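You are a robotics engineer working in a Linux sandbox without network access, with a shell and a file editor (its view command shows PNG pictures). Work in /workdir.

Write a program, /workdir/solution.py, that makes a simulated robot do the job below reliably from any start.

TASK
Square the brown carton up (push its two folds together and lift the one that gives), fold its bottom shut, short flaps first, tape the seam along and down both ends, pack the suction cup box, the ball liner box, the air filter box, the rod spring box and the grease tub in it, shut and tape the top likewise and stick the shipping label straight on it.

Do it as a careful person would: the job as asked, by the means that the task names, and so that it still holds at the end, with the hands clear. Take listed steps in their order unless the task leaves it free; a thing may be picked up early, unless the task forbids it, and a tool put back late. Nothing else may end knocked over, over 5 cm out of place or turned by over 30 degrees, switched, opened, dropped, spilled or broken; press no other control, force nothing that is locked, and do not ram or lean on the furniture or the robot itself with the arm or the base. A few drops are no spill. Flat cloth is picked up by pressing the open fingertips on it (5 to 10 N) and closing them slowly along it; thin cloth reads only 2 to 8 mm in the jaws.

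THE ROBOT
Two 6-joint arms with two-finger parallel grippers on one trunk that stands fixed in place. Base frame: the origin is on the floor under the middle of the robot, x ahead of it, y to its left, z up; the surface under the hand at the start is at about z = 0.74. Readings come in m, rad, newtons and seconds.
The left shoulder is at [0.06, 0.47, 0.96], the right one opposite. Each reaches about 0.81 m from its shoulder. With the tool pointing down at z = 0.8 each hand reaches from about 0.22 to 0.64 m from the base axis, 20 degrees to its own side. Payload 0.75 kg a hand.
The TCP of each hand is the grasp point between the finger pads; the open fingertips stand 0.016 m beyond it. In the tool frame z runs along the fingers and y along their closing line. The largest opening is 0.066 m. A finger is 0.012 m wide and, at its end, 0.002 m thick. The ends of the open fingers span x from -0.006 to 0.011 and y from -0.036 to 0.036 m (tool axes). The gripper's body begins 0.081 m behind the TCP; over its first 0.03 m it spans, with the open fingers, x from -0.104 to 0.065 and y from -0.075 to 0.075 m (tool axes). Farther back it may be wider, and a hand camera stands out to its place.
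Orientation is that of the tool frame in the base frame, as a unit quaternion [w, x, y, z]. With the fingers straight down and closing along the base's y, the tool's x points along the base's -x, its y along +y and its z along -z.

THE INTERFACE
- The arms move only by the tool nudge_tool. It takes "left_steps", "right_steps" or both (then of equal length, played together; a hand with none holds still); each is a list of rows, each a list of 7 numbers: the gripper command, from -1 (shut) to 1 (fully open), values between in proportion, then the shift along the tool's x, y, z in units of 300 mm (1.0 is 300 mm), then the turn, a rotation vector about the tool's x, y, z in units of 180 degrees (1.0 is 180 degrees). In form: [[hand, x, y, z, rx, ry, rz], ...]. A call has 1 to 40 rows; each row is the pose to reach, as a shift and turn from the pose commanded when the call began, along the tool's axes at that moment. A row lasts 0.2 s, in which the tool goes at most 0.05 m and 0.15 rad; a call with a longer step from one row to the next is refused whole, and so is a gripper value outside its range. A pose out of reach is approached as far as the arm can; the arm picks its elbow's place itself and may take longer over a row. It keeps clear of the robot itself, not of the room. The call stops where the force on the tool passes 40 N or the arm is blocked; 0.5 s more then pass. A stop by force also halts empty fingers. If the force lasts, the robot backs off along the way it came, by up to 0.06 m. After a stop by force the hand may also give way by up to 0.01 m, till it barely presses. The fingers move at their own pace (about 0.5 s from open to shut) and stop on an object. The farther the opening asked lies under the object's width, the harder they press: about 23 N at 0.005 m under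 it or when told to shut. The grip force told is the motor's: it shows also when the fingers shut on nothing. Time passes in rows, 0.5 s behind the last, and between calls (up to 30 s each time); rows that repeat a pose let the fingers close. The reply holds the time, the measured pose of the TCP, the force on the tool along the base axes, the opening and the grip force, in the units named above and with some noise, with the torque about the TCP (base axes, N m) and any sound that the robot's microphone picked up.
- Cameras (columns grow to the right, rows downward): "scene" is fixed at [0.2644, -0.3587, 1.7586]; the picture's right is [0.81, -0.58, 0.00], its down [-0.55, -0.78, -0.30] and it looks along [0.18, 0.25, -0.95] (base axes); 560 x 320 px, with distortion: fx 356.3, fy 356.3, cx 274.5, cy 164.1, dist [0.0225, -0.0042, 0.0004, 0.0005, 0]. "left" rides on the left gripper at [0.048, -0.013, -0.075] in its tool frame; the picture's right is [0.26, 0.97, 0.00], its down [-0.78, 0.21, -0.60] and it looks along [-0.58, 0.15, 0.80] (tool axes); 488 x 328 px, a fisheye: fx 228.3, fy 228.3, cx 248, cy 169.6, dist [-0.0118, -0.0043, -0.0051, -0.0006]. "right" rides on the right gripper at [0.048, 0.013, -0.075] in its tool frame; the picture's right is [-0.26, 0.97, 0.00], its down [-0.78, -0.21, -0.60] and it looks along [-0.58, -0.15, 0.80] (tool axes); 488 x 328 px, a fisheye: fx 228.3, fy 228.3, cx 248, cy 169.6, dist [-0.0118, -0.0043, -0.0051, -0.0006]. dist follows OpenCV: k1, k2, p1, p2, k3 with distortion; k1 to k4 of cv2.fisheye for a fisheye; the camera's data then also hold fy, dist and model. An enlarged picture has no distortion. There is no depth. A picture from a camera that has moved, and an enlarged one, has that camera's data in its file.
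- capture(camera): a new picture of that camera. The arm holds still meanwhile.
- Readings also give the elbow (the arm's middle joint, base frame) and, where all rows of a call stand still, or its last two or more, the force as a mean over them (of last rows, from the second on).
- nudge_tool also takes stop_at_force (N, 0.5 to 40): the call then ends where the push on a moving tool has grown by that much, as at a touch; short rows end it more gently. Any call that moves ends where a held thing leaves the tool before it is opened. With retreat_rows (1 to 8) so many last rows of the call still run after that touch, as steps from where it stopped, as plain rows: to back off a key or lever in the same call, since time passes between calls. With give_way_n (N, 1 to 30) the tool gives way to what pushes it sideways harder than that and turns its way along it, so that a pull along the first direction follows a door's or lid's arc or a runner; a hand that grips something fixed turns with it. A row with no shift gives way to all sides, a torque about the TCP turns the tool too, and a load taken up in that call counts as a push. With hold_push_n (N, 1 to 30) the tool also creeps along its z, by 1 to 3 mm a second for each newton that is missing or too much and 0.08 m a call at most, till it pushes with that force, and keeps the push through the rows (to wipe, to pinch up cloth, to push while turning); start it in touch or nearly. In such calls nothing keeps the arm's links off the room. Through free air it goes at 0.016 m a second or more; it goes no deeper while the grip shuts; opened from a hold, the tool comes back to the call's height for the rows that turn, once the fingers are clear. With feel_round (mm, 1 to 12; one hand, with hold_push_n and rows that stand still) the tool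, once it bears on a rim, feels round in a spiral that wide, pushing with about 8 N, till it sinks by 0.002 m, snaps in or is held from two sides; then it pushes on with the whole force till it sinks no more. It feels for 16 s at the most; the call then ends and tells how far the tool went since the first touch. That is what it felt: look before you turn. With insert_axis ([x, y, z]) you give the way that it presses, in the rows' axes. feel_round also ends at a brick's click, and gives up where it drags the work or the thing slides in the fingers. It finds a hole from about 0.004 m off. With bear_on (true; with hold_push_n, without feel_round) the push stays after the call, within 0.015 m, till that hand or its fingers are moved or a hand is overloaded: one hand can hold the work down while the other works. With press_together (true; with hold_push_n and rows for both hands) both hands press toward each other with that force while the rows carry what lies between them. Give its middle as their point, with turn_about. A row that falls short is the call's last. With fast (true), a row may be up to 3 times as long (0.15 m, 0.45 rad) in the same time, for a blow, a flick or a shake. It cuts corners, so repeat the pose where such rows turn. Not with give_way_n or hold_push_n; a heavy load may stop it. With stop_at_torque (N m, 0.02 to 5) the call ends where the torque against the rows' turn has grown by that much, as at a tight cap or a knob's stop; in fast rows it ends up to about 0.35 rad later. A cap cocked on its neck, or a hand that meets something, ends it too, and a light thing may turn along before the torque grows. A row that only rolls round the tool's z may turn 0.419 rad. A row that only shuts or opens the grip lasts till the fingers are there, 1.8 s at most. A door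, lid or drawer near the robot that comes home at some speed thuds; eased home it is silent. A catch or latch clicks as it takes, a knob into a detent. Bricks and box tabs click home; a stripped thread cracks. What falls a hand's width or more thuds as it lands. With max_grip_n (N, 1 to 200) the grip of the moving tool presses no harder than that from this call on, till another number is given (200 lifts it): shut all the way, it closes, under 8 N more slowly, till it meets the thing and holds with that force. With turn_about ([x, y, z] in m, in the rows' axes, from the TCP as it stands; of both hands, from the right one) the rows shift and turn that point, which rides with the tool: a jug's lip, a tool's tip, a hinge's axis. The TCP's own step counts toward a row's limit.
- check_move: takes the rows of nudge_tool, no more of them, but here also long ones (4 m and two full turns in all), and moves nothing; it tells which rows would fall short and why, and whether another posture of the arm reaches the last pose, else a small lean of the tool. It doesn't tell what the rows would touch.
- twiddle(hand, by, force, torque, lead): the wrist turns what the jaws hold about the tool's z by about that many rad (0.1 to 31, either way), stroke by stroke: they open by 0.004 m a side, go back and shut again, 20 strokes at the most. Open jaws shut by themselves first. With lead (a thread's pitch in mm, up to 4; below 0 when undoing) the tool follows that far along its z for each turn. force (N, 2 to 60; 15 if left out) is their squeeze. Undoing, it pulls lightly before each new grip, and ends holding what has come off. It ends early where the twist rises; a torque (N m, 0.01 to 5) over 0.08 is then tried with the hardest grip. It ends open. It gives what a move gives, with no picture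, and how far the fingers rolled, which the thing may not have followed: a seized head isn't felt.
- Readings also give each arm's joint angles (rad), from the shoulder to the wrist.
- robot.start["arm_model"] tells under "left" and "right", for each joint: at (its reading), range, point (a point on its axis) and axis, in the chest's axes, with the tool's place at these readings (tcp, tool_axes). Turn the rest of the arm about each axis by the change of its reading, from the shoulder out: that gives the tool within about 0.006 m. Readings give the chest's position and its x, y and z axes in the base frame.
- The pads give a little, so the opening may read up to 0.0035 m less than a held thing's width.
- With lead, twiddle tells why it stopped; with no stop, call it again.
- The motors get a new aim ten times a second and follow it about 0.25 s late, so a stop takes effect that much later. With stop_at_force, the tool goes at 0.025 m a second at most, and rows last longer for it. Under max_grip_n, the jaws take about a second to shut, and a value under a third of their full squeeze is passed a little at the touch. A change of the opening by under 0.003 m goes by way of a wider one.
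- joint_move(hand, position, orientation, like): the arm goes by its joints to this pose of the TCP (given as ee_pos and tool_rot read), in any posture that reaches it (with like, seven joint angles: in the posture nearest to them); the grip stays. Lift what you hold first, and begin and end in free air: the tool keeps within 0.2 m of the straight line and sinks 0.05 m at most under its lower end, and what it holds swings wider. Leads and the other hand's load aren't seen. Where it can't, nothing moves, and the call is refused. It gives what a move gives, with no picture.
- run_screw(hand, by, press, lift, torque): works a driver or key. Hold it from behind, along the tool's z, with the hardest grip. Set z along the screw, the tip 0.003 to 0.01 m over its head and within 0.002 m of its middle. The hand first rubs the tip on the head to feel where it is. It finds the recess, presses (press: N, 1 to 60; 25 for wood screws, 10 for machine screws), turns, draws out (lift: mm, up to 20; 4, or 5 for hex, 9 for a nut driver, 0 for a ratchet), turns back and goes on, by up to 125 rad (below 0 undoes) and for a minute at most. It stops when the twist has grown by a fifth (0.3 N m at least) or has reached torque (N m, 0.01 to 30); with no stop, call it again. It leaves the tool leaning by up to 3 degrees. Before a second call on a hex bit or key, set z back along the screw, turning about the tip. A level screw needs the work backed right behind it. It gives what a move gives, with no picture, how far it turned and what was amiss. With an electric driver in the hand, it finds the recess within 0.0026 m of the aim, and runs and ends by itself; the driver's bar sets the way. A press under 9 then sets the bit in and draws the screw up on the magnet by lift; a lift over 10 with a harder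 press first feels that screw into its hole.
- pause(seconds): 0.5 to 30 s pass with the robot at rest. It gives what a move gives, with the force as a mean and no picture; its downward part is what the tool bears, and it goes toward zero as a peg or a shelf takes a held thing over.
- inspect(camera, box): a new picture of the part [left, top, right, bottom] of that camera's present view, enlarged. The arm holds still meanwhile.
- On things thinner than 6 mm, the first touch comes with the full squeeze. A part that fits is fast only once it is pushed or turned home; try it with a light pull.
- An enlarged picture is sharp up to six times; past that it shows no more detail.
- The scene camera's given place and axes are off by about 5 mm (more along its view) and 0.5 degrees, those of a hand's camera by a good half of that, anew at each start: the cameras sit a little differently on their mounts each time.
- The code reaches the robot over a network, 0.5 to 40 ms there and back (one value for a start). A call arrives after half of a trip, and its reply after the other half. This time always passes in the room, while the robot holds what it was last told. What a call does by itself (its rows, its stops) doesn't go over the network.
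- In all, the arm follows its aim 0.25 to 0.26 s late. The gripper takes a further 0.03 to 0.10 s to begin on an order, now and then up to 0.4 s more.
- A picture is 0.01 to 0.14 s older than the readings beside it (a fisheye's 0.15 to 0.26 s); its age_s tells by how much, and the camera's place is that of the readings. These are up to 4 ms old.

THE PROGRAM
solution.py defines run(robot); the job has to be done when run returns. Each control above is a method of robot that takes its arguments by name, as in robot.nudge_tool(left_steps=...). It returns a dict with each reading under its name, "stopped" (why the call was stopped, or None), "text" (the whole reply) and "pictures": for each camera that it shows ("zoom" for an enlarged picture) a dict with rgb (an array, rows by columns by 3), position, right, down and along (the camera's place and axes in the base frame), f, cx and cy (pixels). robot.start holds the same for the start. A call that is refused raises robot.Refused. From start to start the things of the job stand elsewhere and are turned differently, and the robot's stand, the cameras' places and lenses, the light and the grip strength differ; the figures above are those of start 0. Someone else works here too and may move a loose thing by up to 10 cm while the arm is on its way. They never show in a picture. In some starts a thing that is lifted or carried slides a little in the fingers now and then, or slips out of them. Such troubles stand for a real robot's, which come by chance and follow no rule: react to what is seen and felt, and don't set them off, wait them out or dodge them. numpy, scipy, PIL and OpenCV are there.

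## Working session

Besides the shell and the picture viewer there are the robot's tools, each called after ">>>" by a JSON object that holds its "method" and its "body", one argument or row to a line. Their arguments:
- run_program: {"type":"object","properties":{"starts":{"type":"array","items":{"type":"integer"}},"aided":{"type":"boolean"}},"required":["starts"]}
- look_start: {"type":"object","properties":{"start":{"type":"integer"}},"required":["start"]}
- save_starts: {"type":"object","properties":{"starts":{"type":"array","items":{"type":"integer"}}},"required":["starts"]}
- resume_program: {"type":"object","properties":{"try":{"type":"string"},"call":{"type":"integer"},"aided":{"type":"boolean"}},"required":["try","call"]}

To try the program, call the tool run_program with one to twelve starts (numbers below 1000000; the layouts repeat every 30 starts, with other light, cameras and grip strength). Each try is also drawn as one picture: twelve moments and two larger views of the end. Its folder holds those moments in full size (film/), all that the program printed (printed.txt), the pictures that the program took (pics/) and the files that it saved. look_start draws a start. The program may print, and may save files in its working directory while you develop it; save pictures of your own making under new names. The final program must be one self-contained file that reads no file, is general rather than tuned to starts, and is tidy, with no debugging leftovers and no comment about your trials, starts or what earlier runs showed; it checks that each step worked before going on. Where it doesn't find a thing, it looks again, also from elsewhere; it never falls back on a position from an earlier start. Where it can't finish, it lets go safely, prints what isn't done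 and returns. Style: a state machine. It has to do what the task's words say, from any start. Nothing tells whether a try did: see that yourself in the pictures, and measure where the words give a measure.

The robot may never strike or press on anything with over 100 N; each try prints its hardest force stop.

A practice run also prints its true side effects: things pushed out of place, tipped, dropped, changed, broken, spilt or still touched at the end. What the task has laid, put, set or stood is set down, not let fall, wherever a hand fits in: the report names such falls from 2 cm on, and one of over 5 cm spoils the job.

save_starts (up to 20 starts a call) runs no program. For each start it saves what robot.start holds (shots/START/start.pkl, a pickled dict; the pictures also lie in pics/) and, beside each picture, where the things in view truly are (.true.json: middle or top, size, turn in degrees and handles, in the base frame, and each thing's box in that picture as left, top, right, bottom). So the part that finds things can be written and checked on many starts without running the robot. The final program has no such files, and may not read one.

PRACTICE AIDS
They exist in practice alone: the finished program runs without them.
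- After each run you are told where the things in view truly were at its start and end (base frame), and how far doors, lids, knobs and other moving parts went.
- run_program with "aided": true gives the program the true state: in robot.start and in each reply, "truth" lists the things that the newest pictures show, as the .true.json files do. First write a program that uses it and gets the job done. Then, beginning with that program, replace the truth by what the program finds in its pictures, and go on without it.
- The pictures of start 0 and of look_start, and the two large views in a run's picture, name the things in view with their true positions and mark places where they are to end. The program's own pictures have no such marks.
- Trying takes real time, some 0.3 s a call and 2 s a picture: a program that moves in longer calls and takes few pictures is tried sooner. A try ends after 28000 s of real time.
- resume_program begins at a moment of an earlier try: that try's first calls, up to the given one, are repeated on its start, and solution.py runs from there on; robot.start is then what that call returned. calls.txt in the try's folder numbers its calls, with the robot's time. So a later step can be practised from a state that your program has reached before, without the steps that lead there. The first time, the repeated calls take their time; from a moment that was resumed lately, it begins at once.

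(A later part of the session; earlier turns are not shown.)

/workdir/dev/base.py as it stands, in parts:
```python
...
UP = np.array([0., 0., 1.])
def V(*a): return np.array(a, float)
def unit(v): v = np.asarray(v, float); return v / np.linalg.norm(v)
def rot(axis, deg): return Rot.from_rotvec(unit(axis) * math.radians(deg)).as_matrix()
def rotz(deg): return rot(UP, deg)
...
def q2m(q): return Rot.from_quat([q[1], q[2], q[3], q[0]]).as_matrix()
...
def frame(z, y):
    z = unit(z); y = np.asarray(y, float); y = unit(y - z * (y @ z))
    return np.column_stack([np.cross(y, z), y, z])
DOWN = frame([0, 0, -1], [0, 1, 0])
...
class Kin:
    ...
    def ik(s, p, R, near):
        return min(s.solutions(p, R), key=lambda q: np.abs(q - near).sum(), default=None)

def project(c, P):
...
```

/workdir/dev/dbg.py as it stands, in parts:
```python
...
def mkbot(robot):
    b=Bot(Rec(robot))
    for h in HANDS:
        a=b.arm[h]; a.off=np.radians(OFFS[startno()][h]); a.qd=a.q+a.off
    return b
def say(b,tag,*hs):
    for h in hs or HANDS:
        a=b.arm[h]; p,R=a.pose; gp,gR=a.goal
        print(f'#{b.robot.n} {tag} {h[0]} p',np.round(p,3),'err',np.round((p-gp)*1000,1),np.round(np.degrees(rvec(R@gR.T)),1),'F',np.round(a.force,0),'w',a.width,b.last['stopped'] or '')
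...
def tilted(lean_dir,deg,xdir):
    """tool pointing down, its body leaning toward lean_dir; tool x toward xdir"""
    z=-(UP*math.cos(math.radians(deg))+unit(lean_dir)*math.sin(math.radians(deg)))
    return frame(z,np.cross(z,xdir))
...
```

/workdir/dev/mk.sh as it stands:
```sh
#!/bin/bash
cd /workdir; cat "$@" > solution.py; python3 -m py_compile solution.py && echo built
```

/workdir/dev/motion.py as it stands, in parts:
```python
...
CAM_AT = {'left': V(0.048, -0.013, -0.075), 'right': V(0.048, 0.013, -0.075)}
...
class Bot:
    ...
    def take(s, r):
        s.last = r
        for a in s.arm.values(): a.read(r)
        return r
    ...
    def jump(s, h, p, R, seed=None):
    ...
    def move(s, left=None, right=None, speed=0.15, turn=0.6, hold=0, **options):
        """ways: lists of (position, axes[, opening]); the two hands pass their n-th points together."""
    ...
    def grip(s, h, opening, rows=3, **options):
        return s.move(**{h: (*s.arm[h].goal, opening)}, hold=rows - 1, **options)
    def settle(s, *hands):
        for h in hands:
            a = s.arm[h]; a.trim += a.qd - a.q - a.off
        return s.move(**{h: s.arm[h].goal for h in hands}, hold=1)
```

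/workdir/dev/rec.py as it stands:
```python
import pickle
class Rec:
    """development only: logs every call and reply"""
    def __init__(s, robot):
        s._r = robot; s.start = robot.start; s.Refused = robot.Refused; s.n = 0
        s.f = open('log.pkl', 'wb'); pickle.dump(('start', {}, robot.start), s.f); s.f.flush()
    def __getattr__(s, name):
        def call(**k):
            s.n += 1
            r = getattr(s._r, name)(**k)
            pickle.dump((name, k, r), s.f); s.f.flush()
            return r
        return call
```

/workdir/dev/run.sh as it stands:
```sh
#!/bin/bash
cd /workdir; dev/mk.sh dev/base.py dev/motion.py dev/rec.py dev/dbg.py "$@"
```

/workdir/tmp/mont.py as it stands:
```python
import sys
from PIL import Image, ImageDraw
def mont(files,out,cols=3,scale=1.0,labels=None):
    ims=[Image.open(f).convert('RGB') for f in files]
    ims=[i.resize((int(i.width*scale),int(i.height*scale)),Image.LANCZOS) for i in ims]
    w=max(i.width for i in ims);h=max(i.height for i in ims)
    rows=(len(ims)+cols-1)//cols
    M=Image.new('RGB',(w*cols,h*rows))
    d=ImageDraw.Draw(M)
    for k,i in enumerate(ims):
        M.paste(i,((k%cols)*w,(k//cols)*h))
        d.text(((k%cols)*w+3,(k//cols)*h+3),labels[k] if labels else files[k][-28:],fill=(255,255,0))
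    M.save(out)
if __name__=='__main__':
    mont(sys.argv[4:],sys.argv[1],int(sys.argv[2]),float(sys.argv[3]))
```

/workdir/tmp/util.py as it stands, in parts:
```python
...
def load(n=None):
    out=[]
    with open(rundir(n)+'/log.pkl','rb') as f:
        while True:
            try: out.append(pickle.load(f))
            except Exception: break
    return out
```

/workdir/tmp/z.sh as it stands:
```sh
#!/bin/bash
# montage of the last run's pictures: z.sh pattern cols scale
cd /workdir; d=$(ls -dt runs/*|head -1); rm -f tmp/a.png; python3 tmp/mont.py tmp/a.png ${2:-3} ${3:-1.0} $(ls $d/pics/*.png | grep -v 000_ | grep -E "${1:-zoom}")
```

>>> {"method": "run_program", "body": {
  "starts": [9],
  "aided": true
}}

```text
start 9: the program ran to its end; ended at 11 s after 14 calls; force stops 0; side effects: none; picture: runs/022_start9/film.png
truly, at the start (base frame, m): suction cup box middle [0.324, 0.103, 0.76], turned -176.0 degrees; brown carton inside top [0.365, -0.095, 0.823], turned -90.0 degrees; ball liner box middle [0.295, 0.19, 0.755], turned -90.0 degrees; air filter box middle [0.44, 0.096, 0.76], turned 127.0 degrees; rod spring box middle [0.471, 0.218, 0.754], turned 67.0 degrees; grease tub middle [0.386, 0.185, 0.759], turned -86.0 degrees; shipping label middle [0.59, 0.14, 0.815], turned -90.0 degrees; brown carton front bottom flap middle [0.319, -0.095, 0.742], turned to 0.0 degrees (shut 90.0, open 0.0); brown carton left bottom flap middle [0.323, -0.06, 0.748], turned to 0.0 degrees (shut 90.0, open 0.0); brown carton back bottom flap middle [0.319, -0.255, 0.751], turned to 0.0 degrees (shut 90.0, open 0.0); brown carton left wall middle [0.41, -0.06, 0.748], turned to 2.0 degrees (shut 90.0, open 0.0); brown carton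 back wall middle [0.41, -0.255, 0.751], turned to 178.0 degrees (shut 90.0, open 0.0); brown carton left top flap middle [0.497, -0.06, 0.748], turned to 0.0 degrees (shut 90.0, open 0.0); brown carton front top flap middle [0.501, -0.095, 0.742], turned to 0.0 degrees (shut 90.0, open 0.0); brown carton back top flap middle [0.501, -0.255, 0.751], turned to 0.0 degrees (shut 90.0, open 0.0); folded teal t-shirt middle [0.386, 0.41, 0.791], turned -90.0 degrees
truly, at the end (base frame, m): suction cup box middle [0.324, 0.103, 0.76], turned -176.0 degrees; brown carton inside top [0.365, -0.095, 0.823], turned -90.0 degrees; ball liner box middle [0.295, 0.19, 0.755], turned -90.0 degrees; air filter box middle [0.44, 0.096, 0.76], turned 127.0 degrees; rod spring box middle [0.471, 0.218, 0.754], turned 67.0 degrees; grease tub middle [0.386, 0.185, 0.759], turned -86.0 degrees; shipping label middle [0.59, 0.14, 0.815], turned -90.0 degrees; red tape gun middle [0.434, -0.486, 0.769], turned 10.0 degrees; brown carton back wall middle [0.41, -0.255, 0.751], turned to 178.0 degrees (shut 90.0, open 0.0); brown carton back bottom flap middle [0.319, -0.255, 0.751], turned to 0.0 degrees (shut 90.0, open 0.0); brown carton back top flap middle [0.501, -0.255, 0.751], turned to 0.0 degrees (shut 90.0, open 0.0); folded teal t-shirt middle [0.386, 0.41, 0.791], turned -90.0 degrees; folded teal t-shirt middle [0.387, 0.405, 0.771], turned -89.0 degrees; folded teal t-shirt middle [0.385, 0.412, 0.75], turned -91.0 degrees; brown carton front bottom flap middle [0.319, -0.095, 0.742], turned to 0.0 degrees (shut 90.0, open 0.0); brown carton front top flap middle [0.501, -0.095, 0.742], turned to 0.0 degrees (shut 90.0, open 0.0)
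truly, parts that move: brown carton front bottom flap turns from 90 (shut) to 0 (open) degrees: 0 at the start, 0 to 0 on the way, 0 at the end; brown carton left bottom flap turns from 90 (shut) to 0 (open) degrees: 0 at the start, 0 to 0 on the way, 0 at the end; brown carton back bottom flap turns from 90 (shut) to 0 (open) degrees: 0 at the start, 0 to 0 on the way, 0 at the end; brown carton left wall turns from 90 (shut) to 0 (open) degrees: 2 at the start, 2 to 2 on the way, 2 at the end; brown carton back wall turns from 90 (shut) to 0 (open) degrees: 178 at the start, 178 to 178 on the way, 178 at the end; brown carton left top flap turns from 90 (shut) to 0 (open) degrees: 0 at the start, 0 to 0 on the way, 0 at the end; brown carton front top flap turns from 90 (shut) to 0 (open) degrees: 0 at the start, 0 to 0 on the way, 0 at the end; brown carton back top flap turns from 90 (shut) to 0 (open) degrees: 0 at the start, 0 to 0 on the way, 0 at the end
[]
no view
```

```bash
cd /workdir && tmp/z.sh zoom 3 1.0
```

```text
(no output)
```

View /workdir/tmp/a.png

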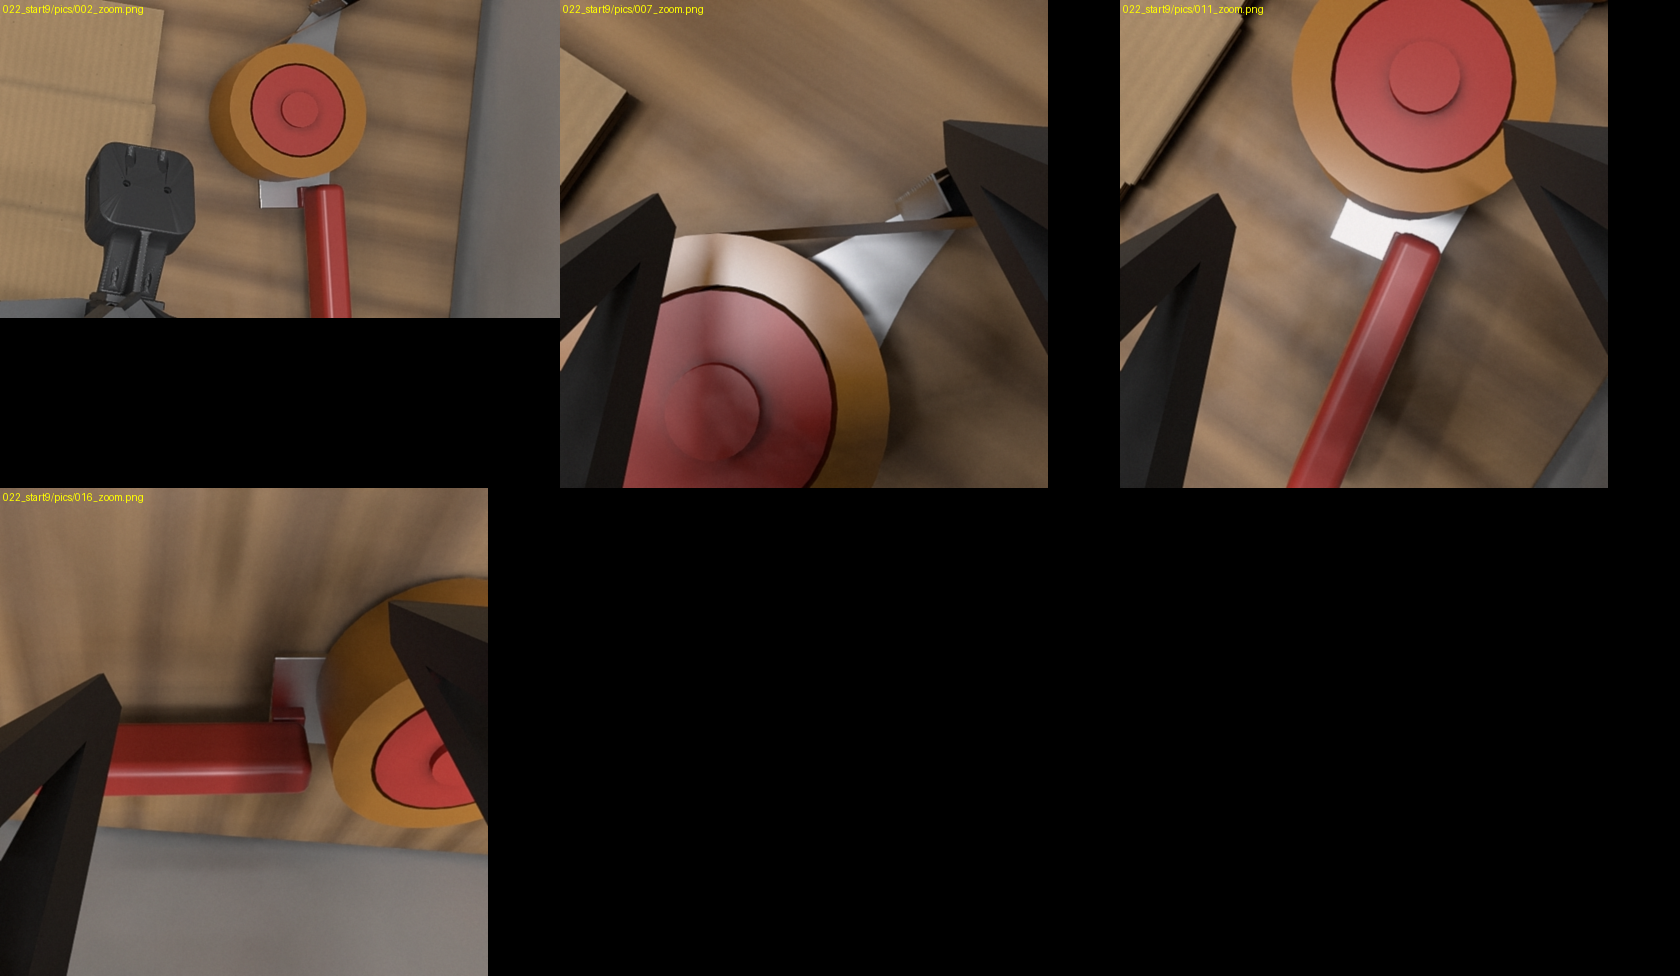

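```bash
cd /workdir && cat > dev/e4.py <<'EOF'
def run(robot):
    b=mkbot(robot)
    G=V(0.434,-0.486,0.769); u=rotz(10)@V(1,0,0); v=np.cross(UP,u)
    b.move(left=(V(0.25,0.35,1.05),DOWN),right=(V(0.25,-0.25,1.05),DOWN))
    def view(cam,target,half=70):
        a=b.arm['right']; z=unit(target-cam)
        Rc=frame(V(-0.30,-0.08,0.95),V(-0.26,0.97,0))
        best=None
        for roll in range(0,360,20):
            R=rot(z,roll)@frame(z,np.cross(z,V(0.3,1,0.1)))@Rc.T
            p=cam-R@CAM_AT['right']; q=a.kin.ik(p,R,a.qd)
            if q is None or q[2]<0.5: continue
            low=min((p+R@V(*k))[2] for k in [(0,.036,.016),(0,-.036,.016),(-.115,0,-.1),(.062,0,-.08),(0,.075,-.08),(0,-.075,-.08)])
            c=np.abs(q-a.qd).sum()
            if low>0.81 and (best is None or c<best[0]): best=(c,p,R)
        if best is None: print('no view'); return
        b.jump('right',*best[1:]); b.take(b.robot.pause(seconds=0.5))
        c=b.robot.capture(camera='right')['pictures']['right']
        p,R=a.pose; D=R@a.rR.T
        t=a.rp+D.T@(target-p)
        uu,vv=project(c,t); 
        r=b.robot.inspect(camera='right',box=[int(uu-half),int(max(0,vv-half)),int(uu+half),int(vv+half)])
        z=dict(r['pictures']['zoom'])
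        z['position']=p+D@(V(*z['position'])-a.rp)
        for k in ('right','down','along'): z[k]=D@V(*z[k])
        out.append(z)
    out=[]
    H=G+u*0.135-v*0.03
    view(H+UP*0.16,H)
    view(H+UP*0.16-u*0.05+v*0.04,H)
    view(H+UP*0.15+v*0.12,H)
    view(H+UP*0.17+u*0.05,H)
    view(G+UP*0.33,G,110)
    view(G-u*0.09+UP*0.2,G-u*0.09,85)
    pickle.dump(out,open('views.pkl','wb'))
EOF
dev/run.sh dev/e4.py
```

```text
built
```

>>> {"method": "run_program", "body": {
  "starts": [9],
  "aided": true
}}

```text
start 9: the program crashed; ended at 4 s after 2 calls; force stops 1, the hardest at 40 N; side effects: none; picture: runs/023_start9/film.png
truly, at the start (base frame, m): suction cup box middle [0.324, 0.103, 0.76], turned -176.0 degrees; brown carton inside top [0.365, -0.095, 0.823], turned -90.0 degrees; ball liner box middle [0.295, 0.19, 0.755], turned -90.0 degrees; air filter box middle [0.44, 0.096, 0.76], turned 127.0 degrees; rod spring box middle [0.471, 0.218, 0.754], turned 67.0 degrees; grease tub middle [0.386, 0.185, 0.759], turned -86.0 degrees; shipping label middle [0.59, 0.14, 0.815], turned -90.0 degrees; brown carton front bottom flap middle [0.319, -0.095, 0.742], turned to 0.0 degrees (shut 90.0, open 0.0); brown carton left bottom flap middle [0.323, -0.06, 0.748], turned to 0.0 degrees (shut 90.0, open 0.0); brown carton back bottom flap middle [0.319, -0.255, 0.751], turned to 0.0 degrees (shut 90.0, open 0.0); brown carton left wall middle [0.41, -0.06, 0.748], turned to 2.0 degrees (shut 90.0, open 0.0); brown carton back wall middle [0.41, -0.255, 0.751], turned to 178.0 degrees (shut 90.0, open 0.0); brown carton left top flap middle [0.497, -0.06, 0.748], turned to 0.0 degrees (shut 90.0, open 0.0); brown carton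 front top flap middle [0.501, -0.095, 0.742], turned to 0.0 degrees (shut 90.0, open 0.0); brown carton back top flap middle [0.501, -0.255, 0.751], turned to 0.0 degrees (shut 90.0, open 0.0); folded teal t-shirt middle [0.386, 0.41, 0.791], turned -90.0 degrees
truly, at the end (base frame, m): suction cup box middle [0.324, 0.103, 0.76], turned -176.0 degrees; brown carton inside top [0.365, -0.095, 0.823], turned -90.0 degrees; ball liner box middle [0.295, 0.19, 0.755], turned -90.0 degrees; air filter box middle [0.44, 0.096, 0.76], turned 127.0 degrees; rod spring box middle [0.471, 0.218, 0.754], turned 67.0 degrees; grease tub middle [0.386, 0.185, 0.759], turned -86.0 degrees; shipping label middle [0.59, 0.14, 0.815], turned -90.0 degrees; red tape gun middle [0.434, -0.486, 0.769], turned 10.0 degrees; brown carton right top flap middle [0.497, -0.29, 0.745], turned to -0.0 degrees (shut 90.0, open 0.0); brown carton back top flap middle [0.501, -0.255, 0.751], turned to 0.0 degrees (shut 90.0, open 0.0); brown carton right wall middle [0.41, -0.29, 0.745], turned to 2.0 degrees (shut 90.0, open 0.0); folded teal t-shirt middle [0.386, 0.41, 0.791], turned -90.0 degrees; folded teal t-shirt middle [0.387, 0.405, 0.771], turned -89.0 degrees; brown carton back wall middle [0.41, -0.255, 0.751], turned to 178.0 degrees (shut 90.0, open 0.0); folded teal t-shirt middle [0.385, 0.412, 0.75], turned -91.0 degrees; brown carton right bottom flap middle [0.323, -0.29, 0.745], turned to -0.0 degrees (shut 90.0, open 0.0)
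truly, parts that move: brown carton front bottom flap turns from 90 (shut) to 0 (open) degrees: 0 at the start, 0 to 0 on the way, 0 at the end; brown carton left bottom flap turns from 90 (shut) to 0 (open) degrees: 0 at the start, 0 to 0 on the way, 0 at the end; brown carton back bottom flap turns from 90 (shut) to 0 (open) degrees: 0 at the start, 0 to 0 on the way, 0 at the end; brown carton left wall turns from 90 (shut) to 0 (open) degrees: 2 at the start, 2 to 2 on the way, 2 at the end; brown carton back wall turns from 90 (shut) to 0 (open) degrees: 178 at the start, 178 to 178 on the way, 178 at the end; brown carton left top flap turns from 90 (shut) to 0 (open) degrees: 0 at the start, 0 to 0 on the way, 0 at the end; brown carton front top flap turns from 90 (shut) to 0 (open) degrees: 0 at the start, 0 to 0 on the way, 0 at the end; brown carton back top flap turns from 90 (shut) to 0 (open) degrees: 0 at the start, 0 to 0 on the way, 0 at the end
Traceback (most recent call last):
  File "solution.py", line 302, in run
    view(H+UP*0.16,H)
    ~~~~^^^^^^^^^^^^^
  File "solution.py", line 290, in view
    b.jump('right',*best[1:]); b.take(b.robot.pause(seconds=0.5))
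    ~~~~~~^^^^^^^^^^^^^^^^^^^
  File "solution.py", line 168, in jump
    if r['stopped']: s.resync(h); raise Trouble(r['stopped'])
                                  ^^^^^^^^^^^^^^^^^^^^^^^^^^^
<run_path>.Trouble: stopped (right hand): the force on the tool passed its limit at 40 N (the readings are from after the stop); the commanded pose is now the measured one
```

```bash
cd /workdir && tmp/z.sh zoom 3 1.0
```

```text
Traceback (most recent call last):
  File "/workdir/tmp/mont.py", line 15, in <module>
    mont(sys.argv[4:],sys.argv[1],int(sys.argv[2]),float(sys.argv[3]))
    ~~~~^^^^^^^^^^^^^^^^^^^^^^^^^^^^^^^^^^^^^^^^^^^^^^^^^^^^^^^^^^^^^^
  File "/workdir/tmp/mont.py", line 6, in mont
    w=max(i.width for i in ims);h=max(i.height for i in ims)
ValueError: max() iterable argument is empty
```

View /workdir/tmp/a.png

```text
The path /workdir/tmp/a.png does not exist. Please provide a valid path.
```

```bash
cd /workdir && python3 tmp/mont.py tmp/a.png 2 1.0 runs/023_start9/film/11*.png; python3 - <<'EOF'
import sys; sys.path.insert(0,'tmp'); sys.path.insert(0,'dev')
import pickle
f=open('runs/023_start9/log.pkl','rb')
while True:
    try: n,k,r=pickle.load(f)
    except EOFError: break
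    if n=='joint_move': print(k); print(r['text'])
EOF
```

```text
{'hand': 'right', 'position': [0.5819064941222722, -0.5162459829999845, 0.8536488549611735], 'orientation': [-0.07710028416786946, 0.5844523633330366, 0.7976485535017513, 0.12738825013409047], 'like': [-0.19698815017838445, 0.7420459971932375, 0.0, 1.1956953321199064, 0.30735091254828384, 1.2813587564644016, 0.9640203376265152]}
clock: 4.1
left_ee_pos: [0.2572, 0.3503, 1.0495]
left_tool_rot: [0.02, 0.007, 1.0, 0.008]
left_force: [0.2, -0.3, 0.9]
left_torque: [-0.02, 0.04, 0.01]
left_grip_width: 0.066
left_grasp_force: 0.0
left_joint angles: [0.576, -0.442, 0.0, 2.039, -0.037, 1.52, 0.564]
left_elbow: [-0.002, 0.5101, 1.2569]
right_ee_pos: [0.5726, -0.508, 0.8447]
right_tool_rot: [-0.092, 0.576, 0.804, 0.116]
right_force: [7.6, -1.0, -2.2]
right_torque: [0.01, -0.07, -0.05]
right_grip_width: 0.066
right_grasp_force: 0.0
right_joint angles: [-0.185, 0.73, 0.0, 1.21, 0.302, 1.285, 0.962]
right_elbow: [0.3, -0.5149, 1.144]
chest position: [-0.0, -0.0001, 0.9601]
chest axes: [[1.0, 0.0, 0.0], [0.0, 1.0, 0.0], [0.0, 0.0, 1.0]]
stops so far: 1, the hardest at 40 N
stopped (right hand): the force on the tool passed its limit at 40 N (the readings are from after the stop); the commanded pose is now the measured one
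```

View /workdir/tmp/a.png

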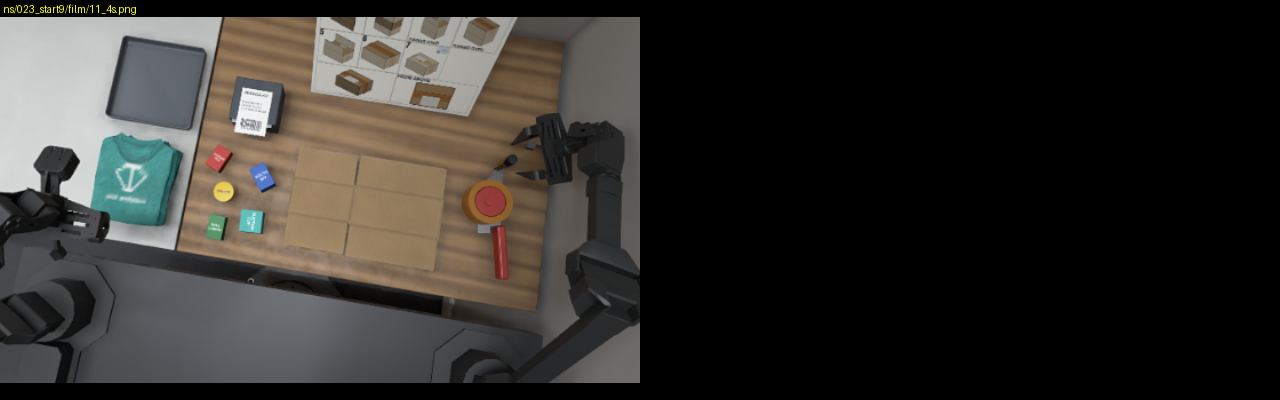

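```bash
cd /workdir && cat >> dev/base.py <<'EOF'

HULL = np.array([(x, s * y, z) for s in (1, -1) for x, y, z in (
    (4, 36, 16), (-20, 57, -45), (29, 57, -45), (19, 75, -72), (-19, 75, -72), (19, 75, -100), (-19, 75, -100), (62, 28, -70), (62, 28, -92),
    (-60, 25, -90), (-115, 25, -95), (-115, 25, -140), (35, 35, -140), (-35, 35, -230), (35, 35, -230))]) / 1000
def hull(p, R): return p + HULL @ R.T
EOF
python3 - <<'EOF'
import sys; sys.path.insert(0,'dev')
from base import *
H=hull(V(0.5726,-0.508,0.8447),q2m([-0.092,0.576,0.804,0.116])); print(H[np.argsort(H[:,1])[:4]])
EOF
sed -i 's/low=min.*/Hh=hull(p,R); low=Hh[:,2].min()/; s/if low>0.81 and/if low>0.81 and Hh[:,1].min()>-0.63 and/' dev/e4.py; dev/run.sh dev/e4.py
```

```text
[[ 0.5877 -0.6607  0.9442]
 [ 0.587  -0.6476  0.9011]
 [ 0.635  -0.6453  0.9482]
 [ 0.6344 -0.6321  0.9052]]
built
```

>>> {"method": "run_program", "body": {
  "starts": [9],
  "aided": true
}}

```text
start 9: the program ran to its end; ended at 18 s after 25 calls; force stops 0; side effects: none; picture: runs/024_start9/film.png
truly, at the start (base frame, m): suction cup box middle [0.324, 0.103, 0.76], turned -176.0 degrees; brown carton inside top [0.365, -0.095, 0.823], turned -90.0 degrees; ball liner box middle [0.295, 0.19, 0.755], turned -90.0 degrees; air filter box middle [0.44, 0.096, 0.76], turned 127.0 degrees; rod spring box middle [0.471, 0.218, 0.754], turned 67.0 degrees; grease tub middle [0.386, 0.185, 0.759], turned -86.0 degrees; shipping label middle [0.59, 0.14, 0.815], turned -90.0 degrees; brown carton front bottom flap middle [0.319, -0.095, 0.742], turned to 0.0 degrees (shut 90.0, open 0.0); brown carton left bottom flap middle [0.323, -0.06, 0.748], turned to 0.0 degrees (shut 90.0, open 0.0);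 brown carton back bottom flap middle [0.319, -0.255, 0.751], turned to 0.0 degrees (shut 90.0, open 0.0); brown carton left wall middle [0.41, -0.06, 0.748], turned to 2.0 degrees (shut 90.0, open 0.0); brown carton back wall middle [0.41, -0.255, 0.751], turned to 178.0 degrees (shut 90.0, open 0.0); brown carton left top flap middle [0.497, -0.06, 0.748], turned to 0.0 degrees (shut 90.0, open 0.0); brown carton front top flap middle [0.501, -0.095, 0.742], turned to 0.0 degrees (shut 90.0, open 0.0); brown carton back top flap middle [0.501, -0.255, 0.751], turned to 0.0 degrees (shut 90.0, open 0.0); folded teal t-shirt middle [0.386, 0.41, 0.791], turned -90.0 degrees
truly, at the end (base frame, m): suction cup box middle [0.324, 0.103, 0.76], turned -176.0 degrees; brown carton inside top [0.365, -0.095, 0.823], turned -90.0 degrees; ball liner box middle [0.295, 0.19, 0.755], turned -90.0 degrees; air filter box middle [0.44, 0.096, 0.76], turned 127.0 degrees; rod spring box middle [0.471, 0.218, 0.754], turned 67.0 degrees; grease tub middle [0.386, 0.185, 0.759], turned -86.0 degrees; shipping label middle [0.59, 0.14, 0.815], turned -90.0 degrees; red tape gun middle [0.434, -0.486, 0.769], turned 10.0 degrees; brown carton right bottom flap middle [0.323, -0.29, 0.745], turned to -0.0 degrees (shut 90.0, open 0.0); brown carton right wall middle [0.41, -0.29, 0.745], turned to 2.0 degrees (shut 90.0, open 0.0); brown carton back bottom flap middle [0.319, -0.255, 0.751], turned to 0.0 degrees (shut 90.0, open 0.0); folded teal t-shirt middle [0.386, 0.41, 0.791], turned -90.0 degrees; brown carton back wall middle [0.41, -0.255, 0.751], turned to 178.0 degrees (shut 90.0, open 0.0); folded teal t-shirt middle [0.387, 0.405, 0.771], turned -89.0 degrees; brown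 carton right top flap middle [0.497, -0.29, 0.745], turned to -0.0 degrees (shut 90.0, open 0.0); folded teal t-shirt middle [0.385, 0.412, 0.75], turned -91.0 degrees
truly, parts that move: brown carton front bottom flap turns from 90 (shut) to 0 (open) degrees: 0 at the start, 0 to 0 on the way, 0 at the end; brown carton left bottom flap turns from 90 (shut) to 0 (open) degrees: 0 at the start, 0 to 0 on the way, 0 at the end; brown carton back bottom flap turns from 90 (shut) to 0 (open) degrees: 0 at the start, 0 to 0 on the way, 0 at the end; brown carton left wall turns from 90 (shut) to 0 (open) degrees: 2 at the start, 2 to 2 on the way, 2 at the end; brown carton back wall turns from 90 (shut) to 0 (open) degrees: 178 at the start, 178 to 178 on the way, 178 at the end; brown carton left top flap turns from 90 (shut) to 0 (open) degrees: 0 at the start, 0 to 0 on the way, 0 at the end; brown carton front top flap turns from 90 (shut) to 0 (open) degrees: 0 at the start, 0 to 0 on the way, 0 at the end; brown carton back top flap turns from 90 (shut) to 0 (open) degrees: 0 at the start, 0 to 0 on the way, 0 at the end
```

```bash
cd /workdir && tmp/z.sh zoom 3 1.0
```

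```text
(no output)
```

View /workdir/tmp/a.png

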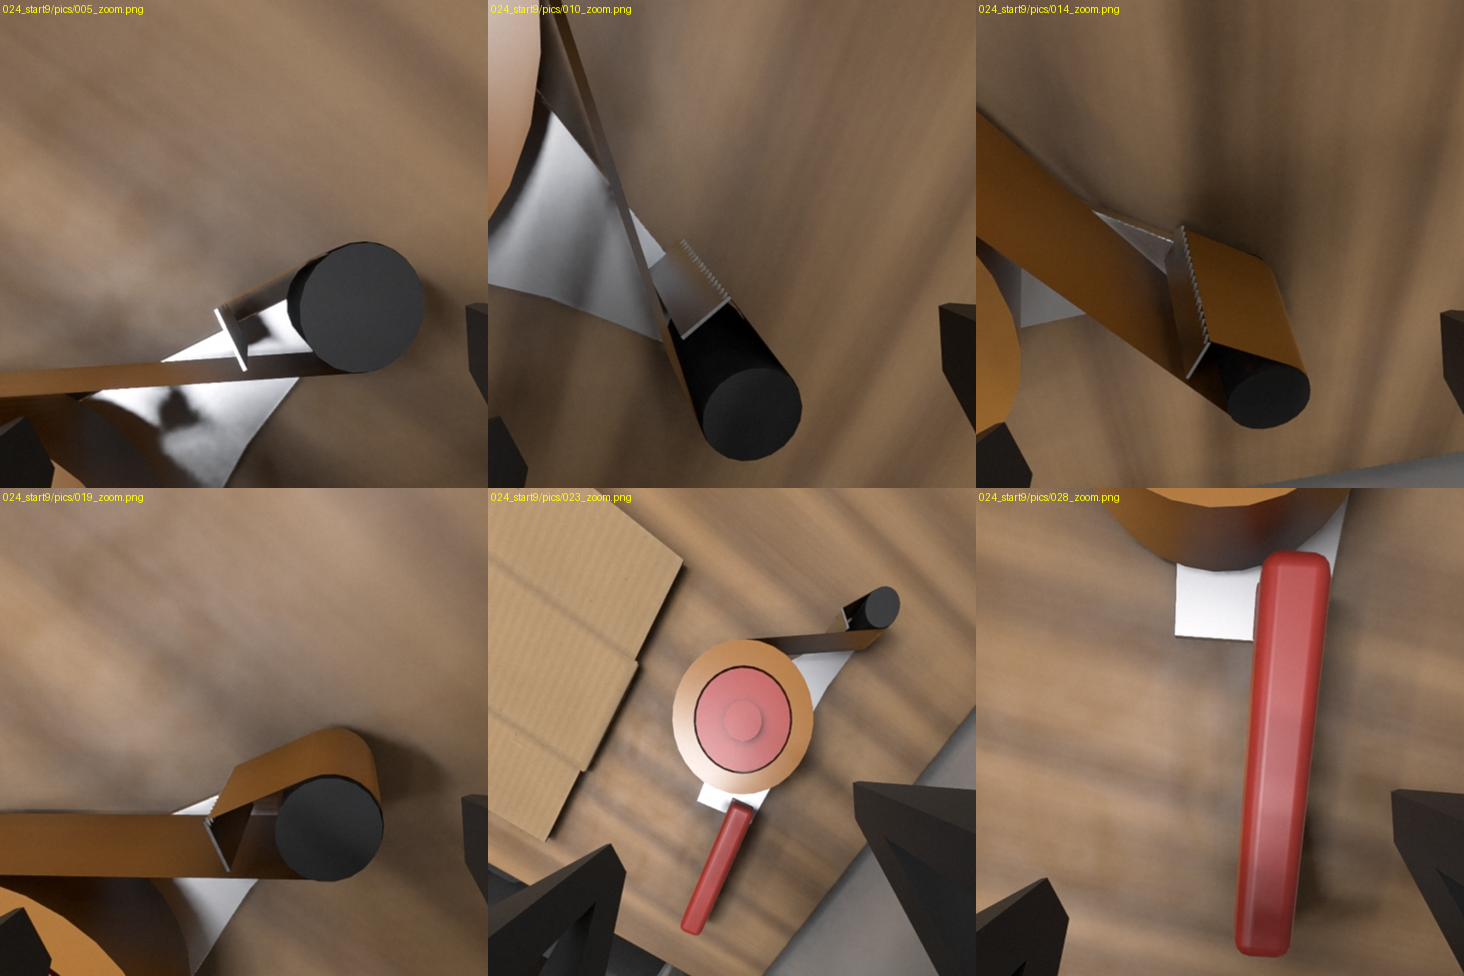

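```bash
cd /workdir && cat > tmp/t.py <<'EOF'
import sys,pickle; sys.path.insert(0,'dev')
from base import *
vs=pickle.load(open('runs/024_start9/views.pkl','rb'))
G=V(0.434,-0.486,0.769); u=rotz(10)@V(1,0,0); v=np.cross(UP,u)
def rect(c,z,u0,u1,v0,v1,res):
    us=np.arange(u0,u1,res); vv=np.arange(v1,v0,-res)
    P=G*V(1,1,0)+us[None,:,None]*u+vv[:,None,None]*v+UP*z
    uv=project(c,P).astype(np.float32)
    im=cv2.remap(c['rgb'][...,::-1].copy(),uv[...,0],uv[...,1],cv2.INTER_CUBIC)
    for a in np.arange(math.ceil(u0*100),u1*100):
        for b in np.arange(math.ceil(v0*100),v1*100):
            cv2.circle(im,(int((a/100-u0)/res),int((v1-b/100)/res)),2 if a%5==0 and b%5==0 else 1,(0,255,0) if a%5==0 and b%5==0 else (255,255,0),-1)
    return im
A=rect(vs[4],0.795,-0.17,0.17,-0.08,0.08,0.00025)
B=np.hstack([rect(vs[i],0.795,0.08,0.165,-0.08,0.0,0.00025) for i in range(4)])
w=min(A.shape[1],B.shape[1]); cv2.imwrite('tmp/a.png',np.vstack([A[:,:w],B[:,:w]]))
EOF
python3 tmp/t.py
```

```text
(no output)
```

View /workdir/tmp/a.png

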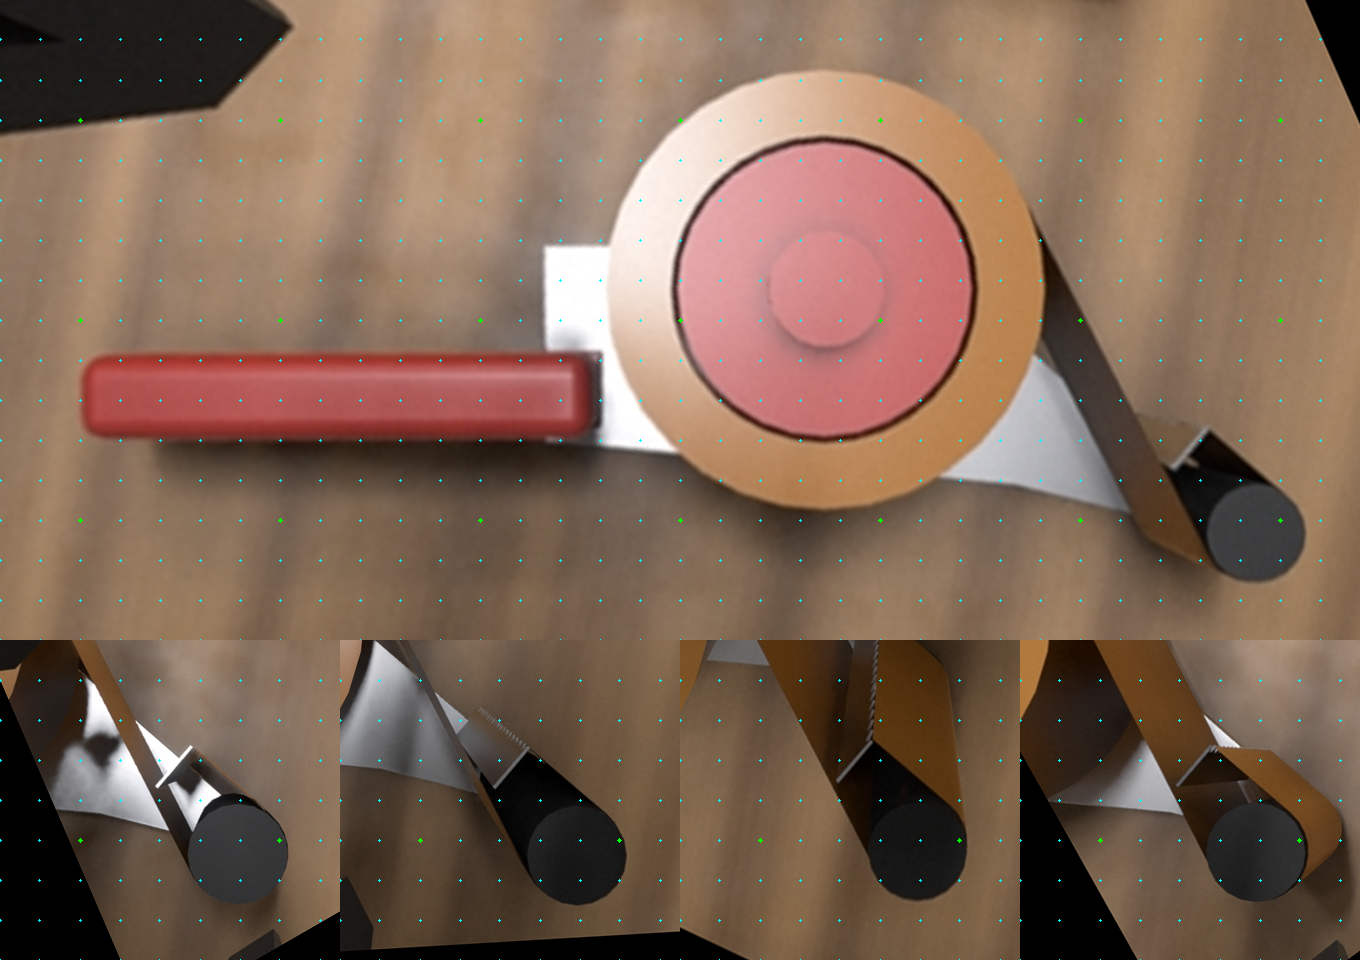

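```bash
cd /workdir
cat > dev/e4.py <<'EOF'
def gun(b):
    r=b.robot.capture(camera='right'); r=r if any('gun' in t['name'] for t in r['truth']) else b.robot.capture(camera='scene')
    print('   ',[(t['centre'],t['yaw'],t['tilt']) for t in r['truth'] if 'gun' in t['name']])
def run(robot):
    b=mkbot(robot)
    G=V(0.434,-0.486,0.769); u=rotz(10)@V(1,0,0); v=np.cross(UP,u)
    RC=G+u*0.034+v*0.0077
    b.move(left=(V(0.25,0.35,1.05),DOWN),right=(V(0.35,-0.45,0.95),DOWN))
    for al in range(0,70,10):
        R=tilted(-u,al,-u); print(al,[b.arm['right'].kin.ik(RC-u*d-v*0.027,R,b.arm['right'].qd) is not None for d in (0.08,0.1,0.13,0.15)])
    for al,d in ((0,0.088),(25,0.085),(40,0.08)):
        R=tilted(-u,al,-u); p=RC-u*d-v*0.027; p[2]=0.766
        b.move(right=[(p+UP*0.08,R,0.05),(p+UP*0.02,R)]); b.move(right=(p,R),speed=0.04); b.settle('right'); say(b,'at','right')
        b.grip('right',0.0,4); say(b,'grip','right'); print(b.arm['right'].squeeze); gun(b)
        b.move(right=(p+UP*0.04,R),speed=0.04,hold=3); say(b,'lift','right'); gun(b)
        b.move(right=(p+UP*0.09,R),speed=0.04,hold=3); say(b,'lift','right'); gun(b)
        b.move(right=(p,R),speed=0.04,hold=1); b.grip('right',0.05,3); b.move(right=(p+UP*0.08,R)); gun(b)
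EOF
dev/run.sh dev/e4.py
```

```text
built
```

>>> {"method": "run_program", "body": {
  "starts": [9],
  "aided": true
}}

```text
start 9: the program crashed; ended at 38 s after 28 calls; force stops 0; side effects: none; picture: runs/025_start9/film.png
truly, at the start (base frame, m): suction cup box middle [0.324, 0.103, 0.76], turned -176.0 degrees; brown carton inside top [0.365, -0.095, 0.823], turned -90.0 degrees; ball liner box middle [0.295, 0.19, 0.755], turned -90.0 degrees; air filter box middle [0.44, 0.096, 0.76], turned 127.0 degrees; rod spring box middle [0.471, 0.218, 0.754], turned 67.0 degrees; grease tub middle [0.386, 0.185, 0.759], turned -86.0 degrees; shipping label middle [0.59, 0.14, 0.815], turned -90.0 degrees; brown carton front bottom flap middle [0.319, -0.095, 0.742], turned to 0.0 degrees (shut 90.0, open 0.0); brown carton left bottom flap middle [0.323, -0.06, 0.748], turned to 0.0 degrees (shut 90.0, open 0.0); brown carton back bottom flap middle [0.319, -0.255, 0.751], turned to 0.0 degrees (shut 90.0, open 0.0); brown carton left wall middle [0.41, -0.06, 0.748], turned to 2.0 degrees (shut 90.0, open 0.0); brown carton back wall middle [0.41, -0.255, 0.751], turned to 178.0 degrees (shut 90.0, open 0.0); brown carton left top flap middle [0.497, -0.06, 0.748], turned to 0.0 degrees (shut 90.0, open 0.0); brown carton front top flap middle [0.501, -0.095, 0.742], turned to 0.0 degrees (shut 90.0, open 0.0); brown carton back top flap middle [0.501, -0.255, 0.751], turned to 0.0 degrees (shut 90.0, open 0.0); folded teal t-shirt middle [0.386, 0.41, 0.791], turned -90.0 degrees
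truly, at the end (base frame, m): suction cup box middle [0.324, 0.103, 0.76], turned -176.0 degrees; brown carton inside top [0.365, -0.095, 0.823], turned -90.0 degrees; ball liner box middle [0.295, 0.19, 0.755], turned -90.0 degrees; air filter box middle [0.44, 0.096, 0.76], turned 127.0 degrees; rod spring box middle [0.471, 0.218, 0.754], turned 67.0 degrees; grease tub middle [0.386, 0.185, 0.759], turned -86.0 degrees; shipping label middle [0.59, 0.14, 0.815], turned -90.0 degrees; red tape gun middle [0.439, -0.488, 0.769], turned 9.0 degrees; brown carton right wall middle [0.41, -0.29, 0.745], turned to 2.0 degrees (shut 90.0, open 0.0); brown carton right bottom flap middle [0.323, -0.29, 0.745], turned to -0.0 degrees (shut 90.0, open 0.0); brown carton right top flap middle [0.497, -0.29, 0.745], turned to -0.0 degrees (shut 90.0, open 0.0); brown carton back wall middle [0.41, -0.255, 0.751], turned to 178.0 degrees (shut 90.0, open 0.0); brown carton back bottom flap middle [0.319, -0.255, 0.751], turned to 0.0 degrees (shut 90.0, open 0.0); brown carton back top flap middle [0.501, -0.255, 0.751], turned to 0.0 degrees (shut 90.0, open 0.0); folded teal t-shirt middle [0.386, 0.41, 0.791], turned -90.0 degrees; folded teal t-shirt middle [0.387, 0.405, 0.771], turned -89.0 degrees
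truly, parts that move: brown carton front bottom flap turns from 90 (shut) to 0 (open) degrees: 0 at the start, 0 to 0 on the way, 0 at the end; brown carton left bottom flap turns from 90 (shut) to 0 (open) degrees: 0 at the start, 0 to 0 on the way, 0 at the end; brown carton back bottom flap turns from 90 (shut) to 0 (open) degrees: 0 at the start, 0 to 0 on the way, 0 at the end; brown carton left wall turns from 90 (shut) to 0 (open) degrees: 2 at the start, 2 to 2 on the way, 2 at the end; brown carton back wall turns from 90 (shut) to 0 (open) degrees: 178 at the start, 178 to 178 on the way, 178 at the end; brown carton left top flap turns from 90 (shut) to 0 (open) degrees: 0 at the start, 0 to 0 on the way, 0 at the end; brown carton front top flap turns from 90 (shut) to 0 (open) degrees: 0 at the start, 0 to 0 on the way, 0 at the end; brown carton back top flap turns from 90 (shut) to 0 (open) degrees: 0 at the start, 0 to 0 on the way, 0 at the end
0 [True, True, True, True]
10 [True, True, True, True]
20 [True, True, True, True]
30 [True, True, True, True]
40 [True, True, True, True]
50 [True, True, True, True]
60 [True, True, True, True]
#4 at r p [ 0.382 -0.514  0.764] err [-2.   0.3 -2.3] [-0.1  0.4 -0.2] F [-1.  1.  2.] w 0.05 
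#5 grip r p [ 0.383 -0.515  0.764] err [-1.6 -0.4 -2.4] [ 0.   0.1 -0.1] F [0. 1. 1.] w 0.0217 
27.7
    [([0.434, -0.486, 0.769], 10.0, 0)]
#7 lift r p [ 0.381 -0.515  0.801] err [-2.7 -0.8 -5. ] [-0.1  0.8 -0.1] F [ 0. -0. -7.] w 0.0217 
    [([0.434, -0.487, 0.795], 10.0, 11)]
#9 lift r p [ 0.382 -0.515  0.852] err [-2.2 -0.4 -3.9] [ 0.1  0.5 -0.1] F [ 1.  0. -7.] w 0.0217 
    [([0.434, -0.486, 0.83], 10.0, 26)]
    [([0.435, -0.488, 0.769], 10.0, 0)]
#17 at r p [ 0.384 -0.514  0.764] err [-3.6 -0.6 -2.1] [ 0.   0.6 -0.4] F [-4.  1.  2.] w 0.0497 
#18 grip r p [ 0.384 -0.514  0.764] err [-3.3 -0.5 -2. ] [ 0.1  0.6 -0.5] F [-4.  1.  1.] w 0.0217 
28.2
    [([0.435, -0.487, 0.769], 9.0, 0)]
#20 lift r p [ 0.385 -0.514  0.802] err [-2.  -0.5 -3.7] [ 0.2  0.7 -0.1] F [ 1.  0. -6.] w 0.0217 
    [([0.438, -0.485, 0.796], 10.0, 11)]
#22 lift r p [ 0.385 -0.515  0.852] err [-2.6 -1.  -4. ] [ 0.   1.1 -0.2] F [ 0.  1. -9.] w 0.0217 
    [([0.437, -0.486, 0.843], 10.0, 14)]
    [([0.439, -0.488, 0.769], 9.0, 0)]
Traceback (most recent call last):
  File "solution.py", line 291, in run
    b.move(right=[(p+UP*0.08,R,0.05),(p+UP*0.02,R)]); b.move(right=(p,R),speed=0.04); b.settle('right'); say(b,'at','right')
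                                                      ~~~~~~^^^^^^^^^^^^^^^^^^^^^^^^
  File "solution.py", line 197, in move
    a.stick = kept; raise Trouble(f'{h} hand cannot reach {p}, {q2}')
                    ^^^^^^^^^^^^^^^^^^^^^^^^^^^^^^^^^^^^^^^^^^^^^^^^^
<run_path>.Trouble: right hand cannot reach [ 0.3921 -0.513   0.766 ], [-0.307   0.3879  2.5962 -0.5923 -0.5625  0.1367]
```

```bash
cd /workdir && tmp/z.sh right 4 0.8
```

```text
(no output)
```

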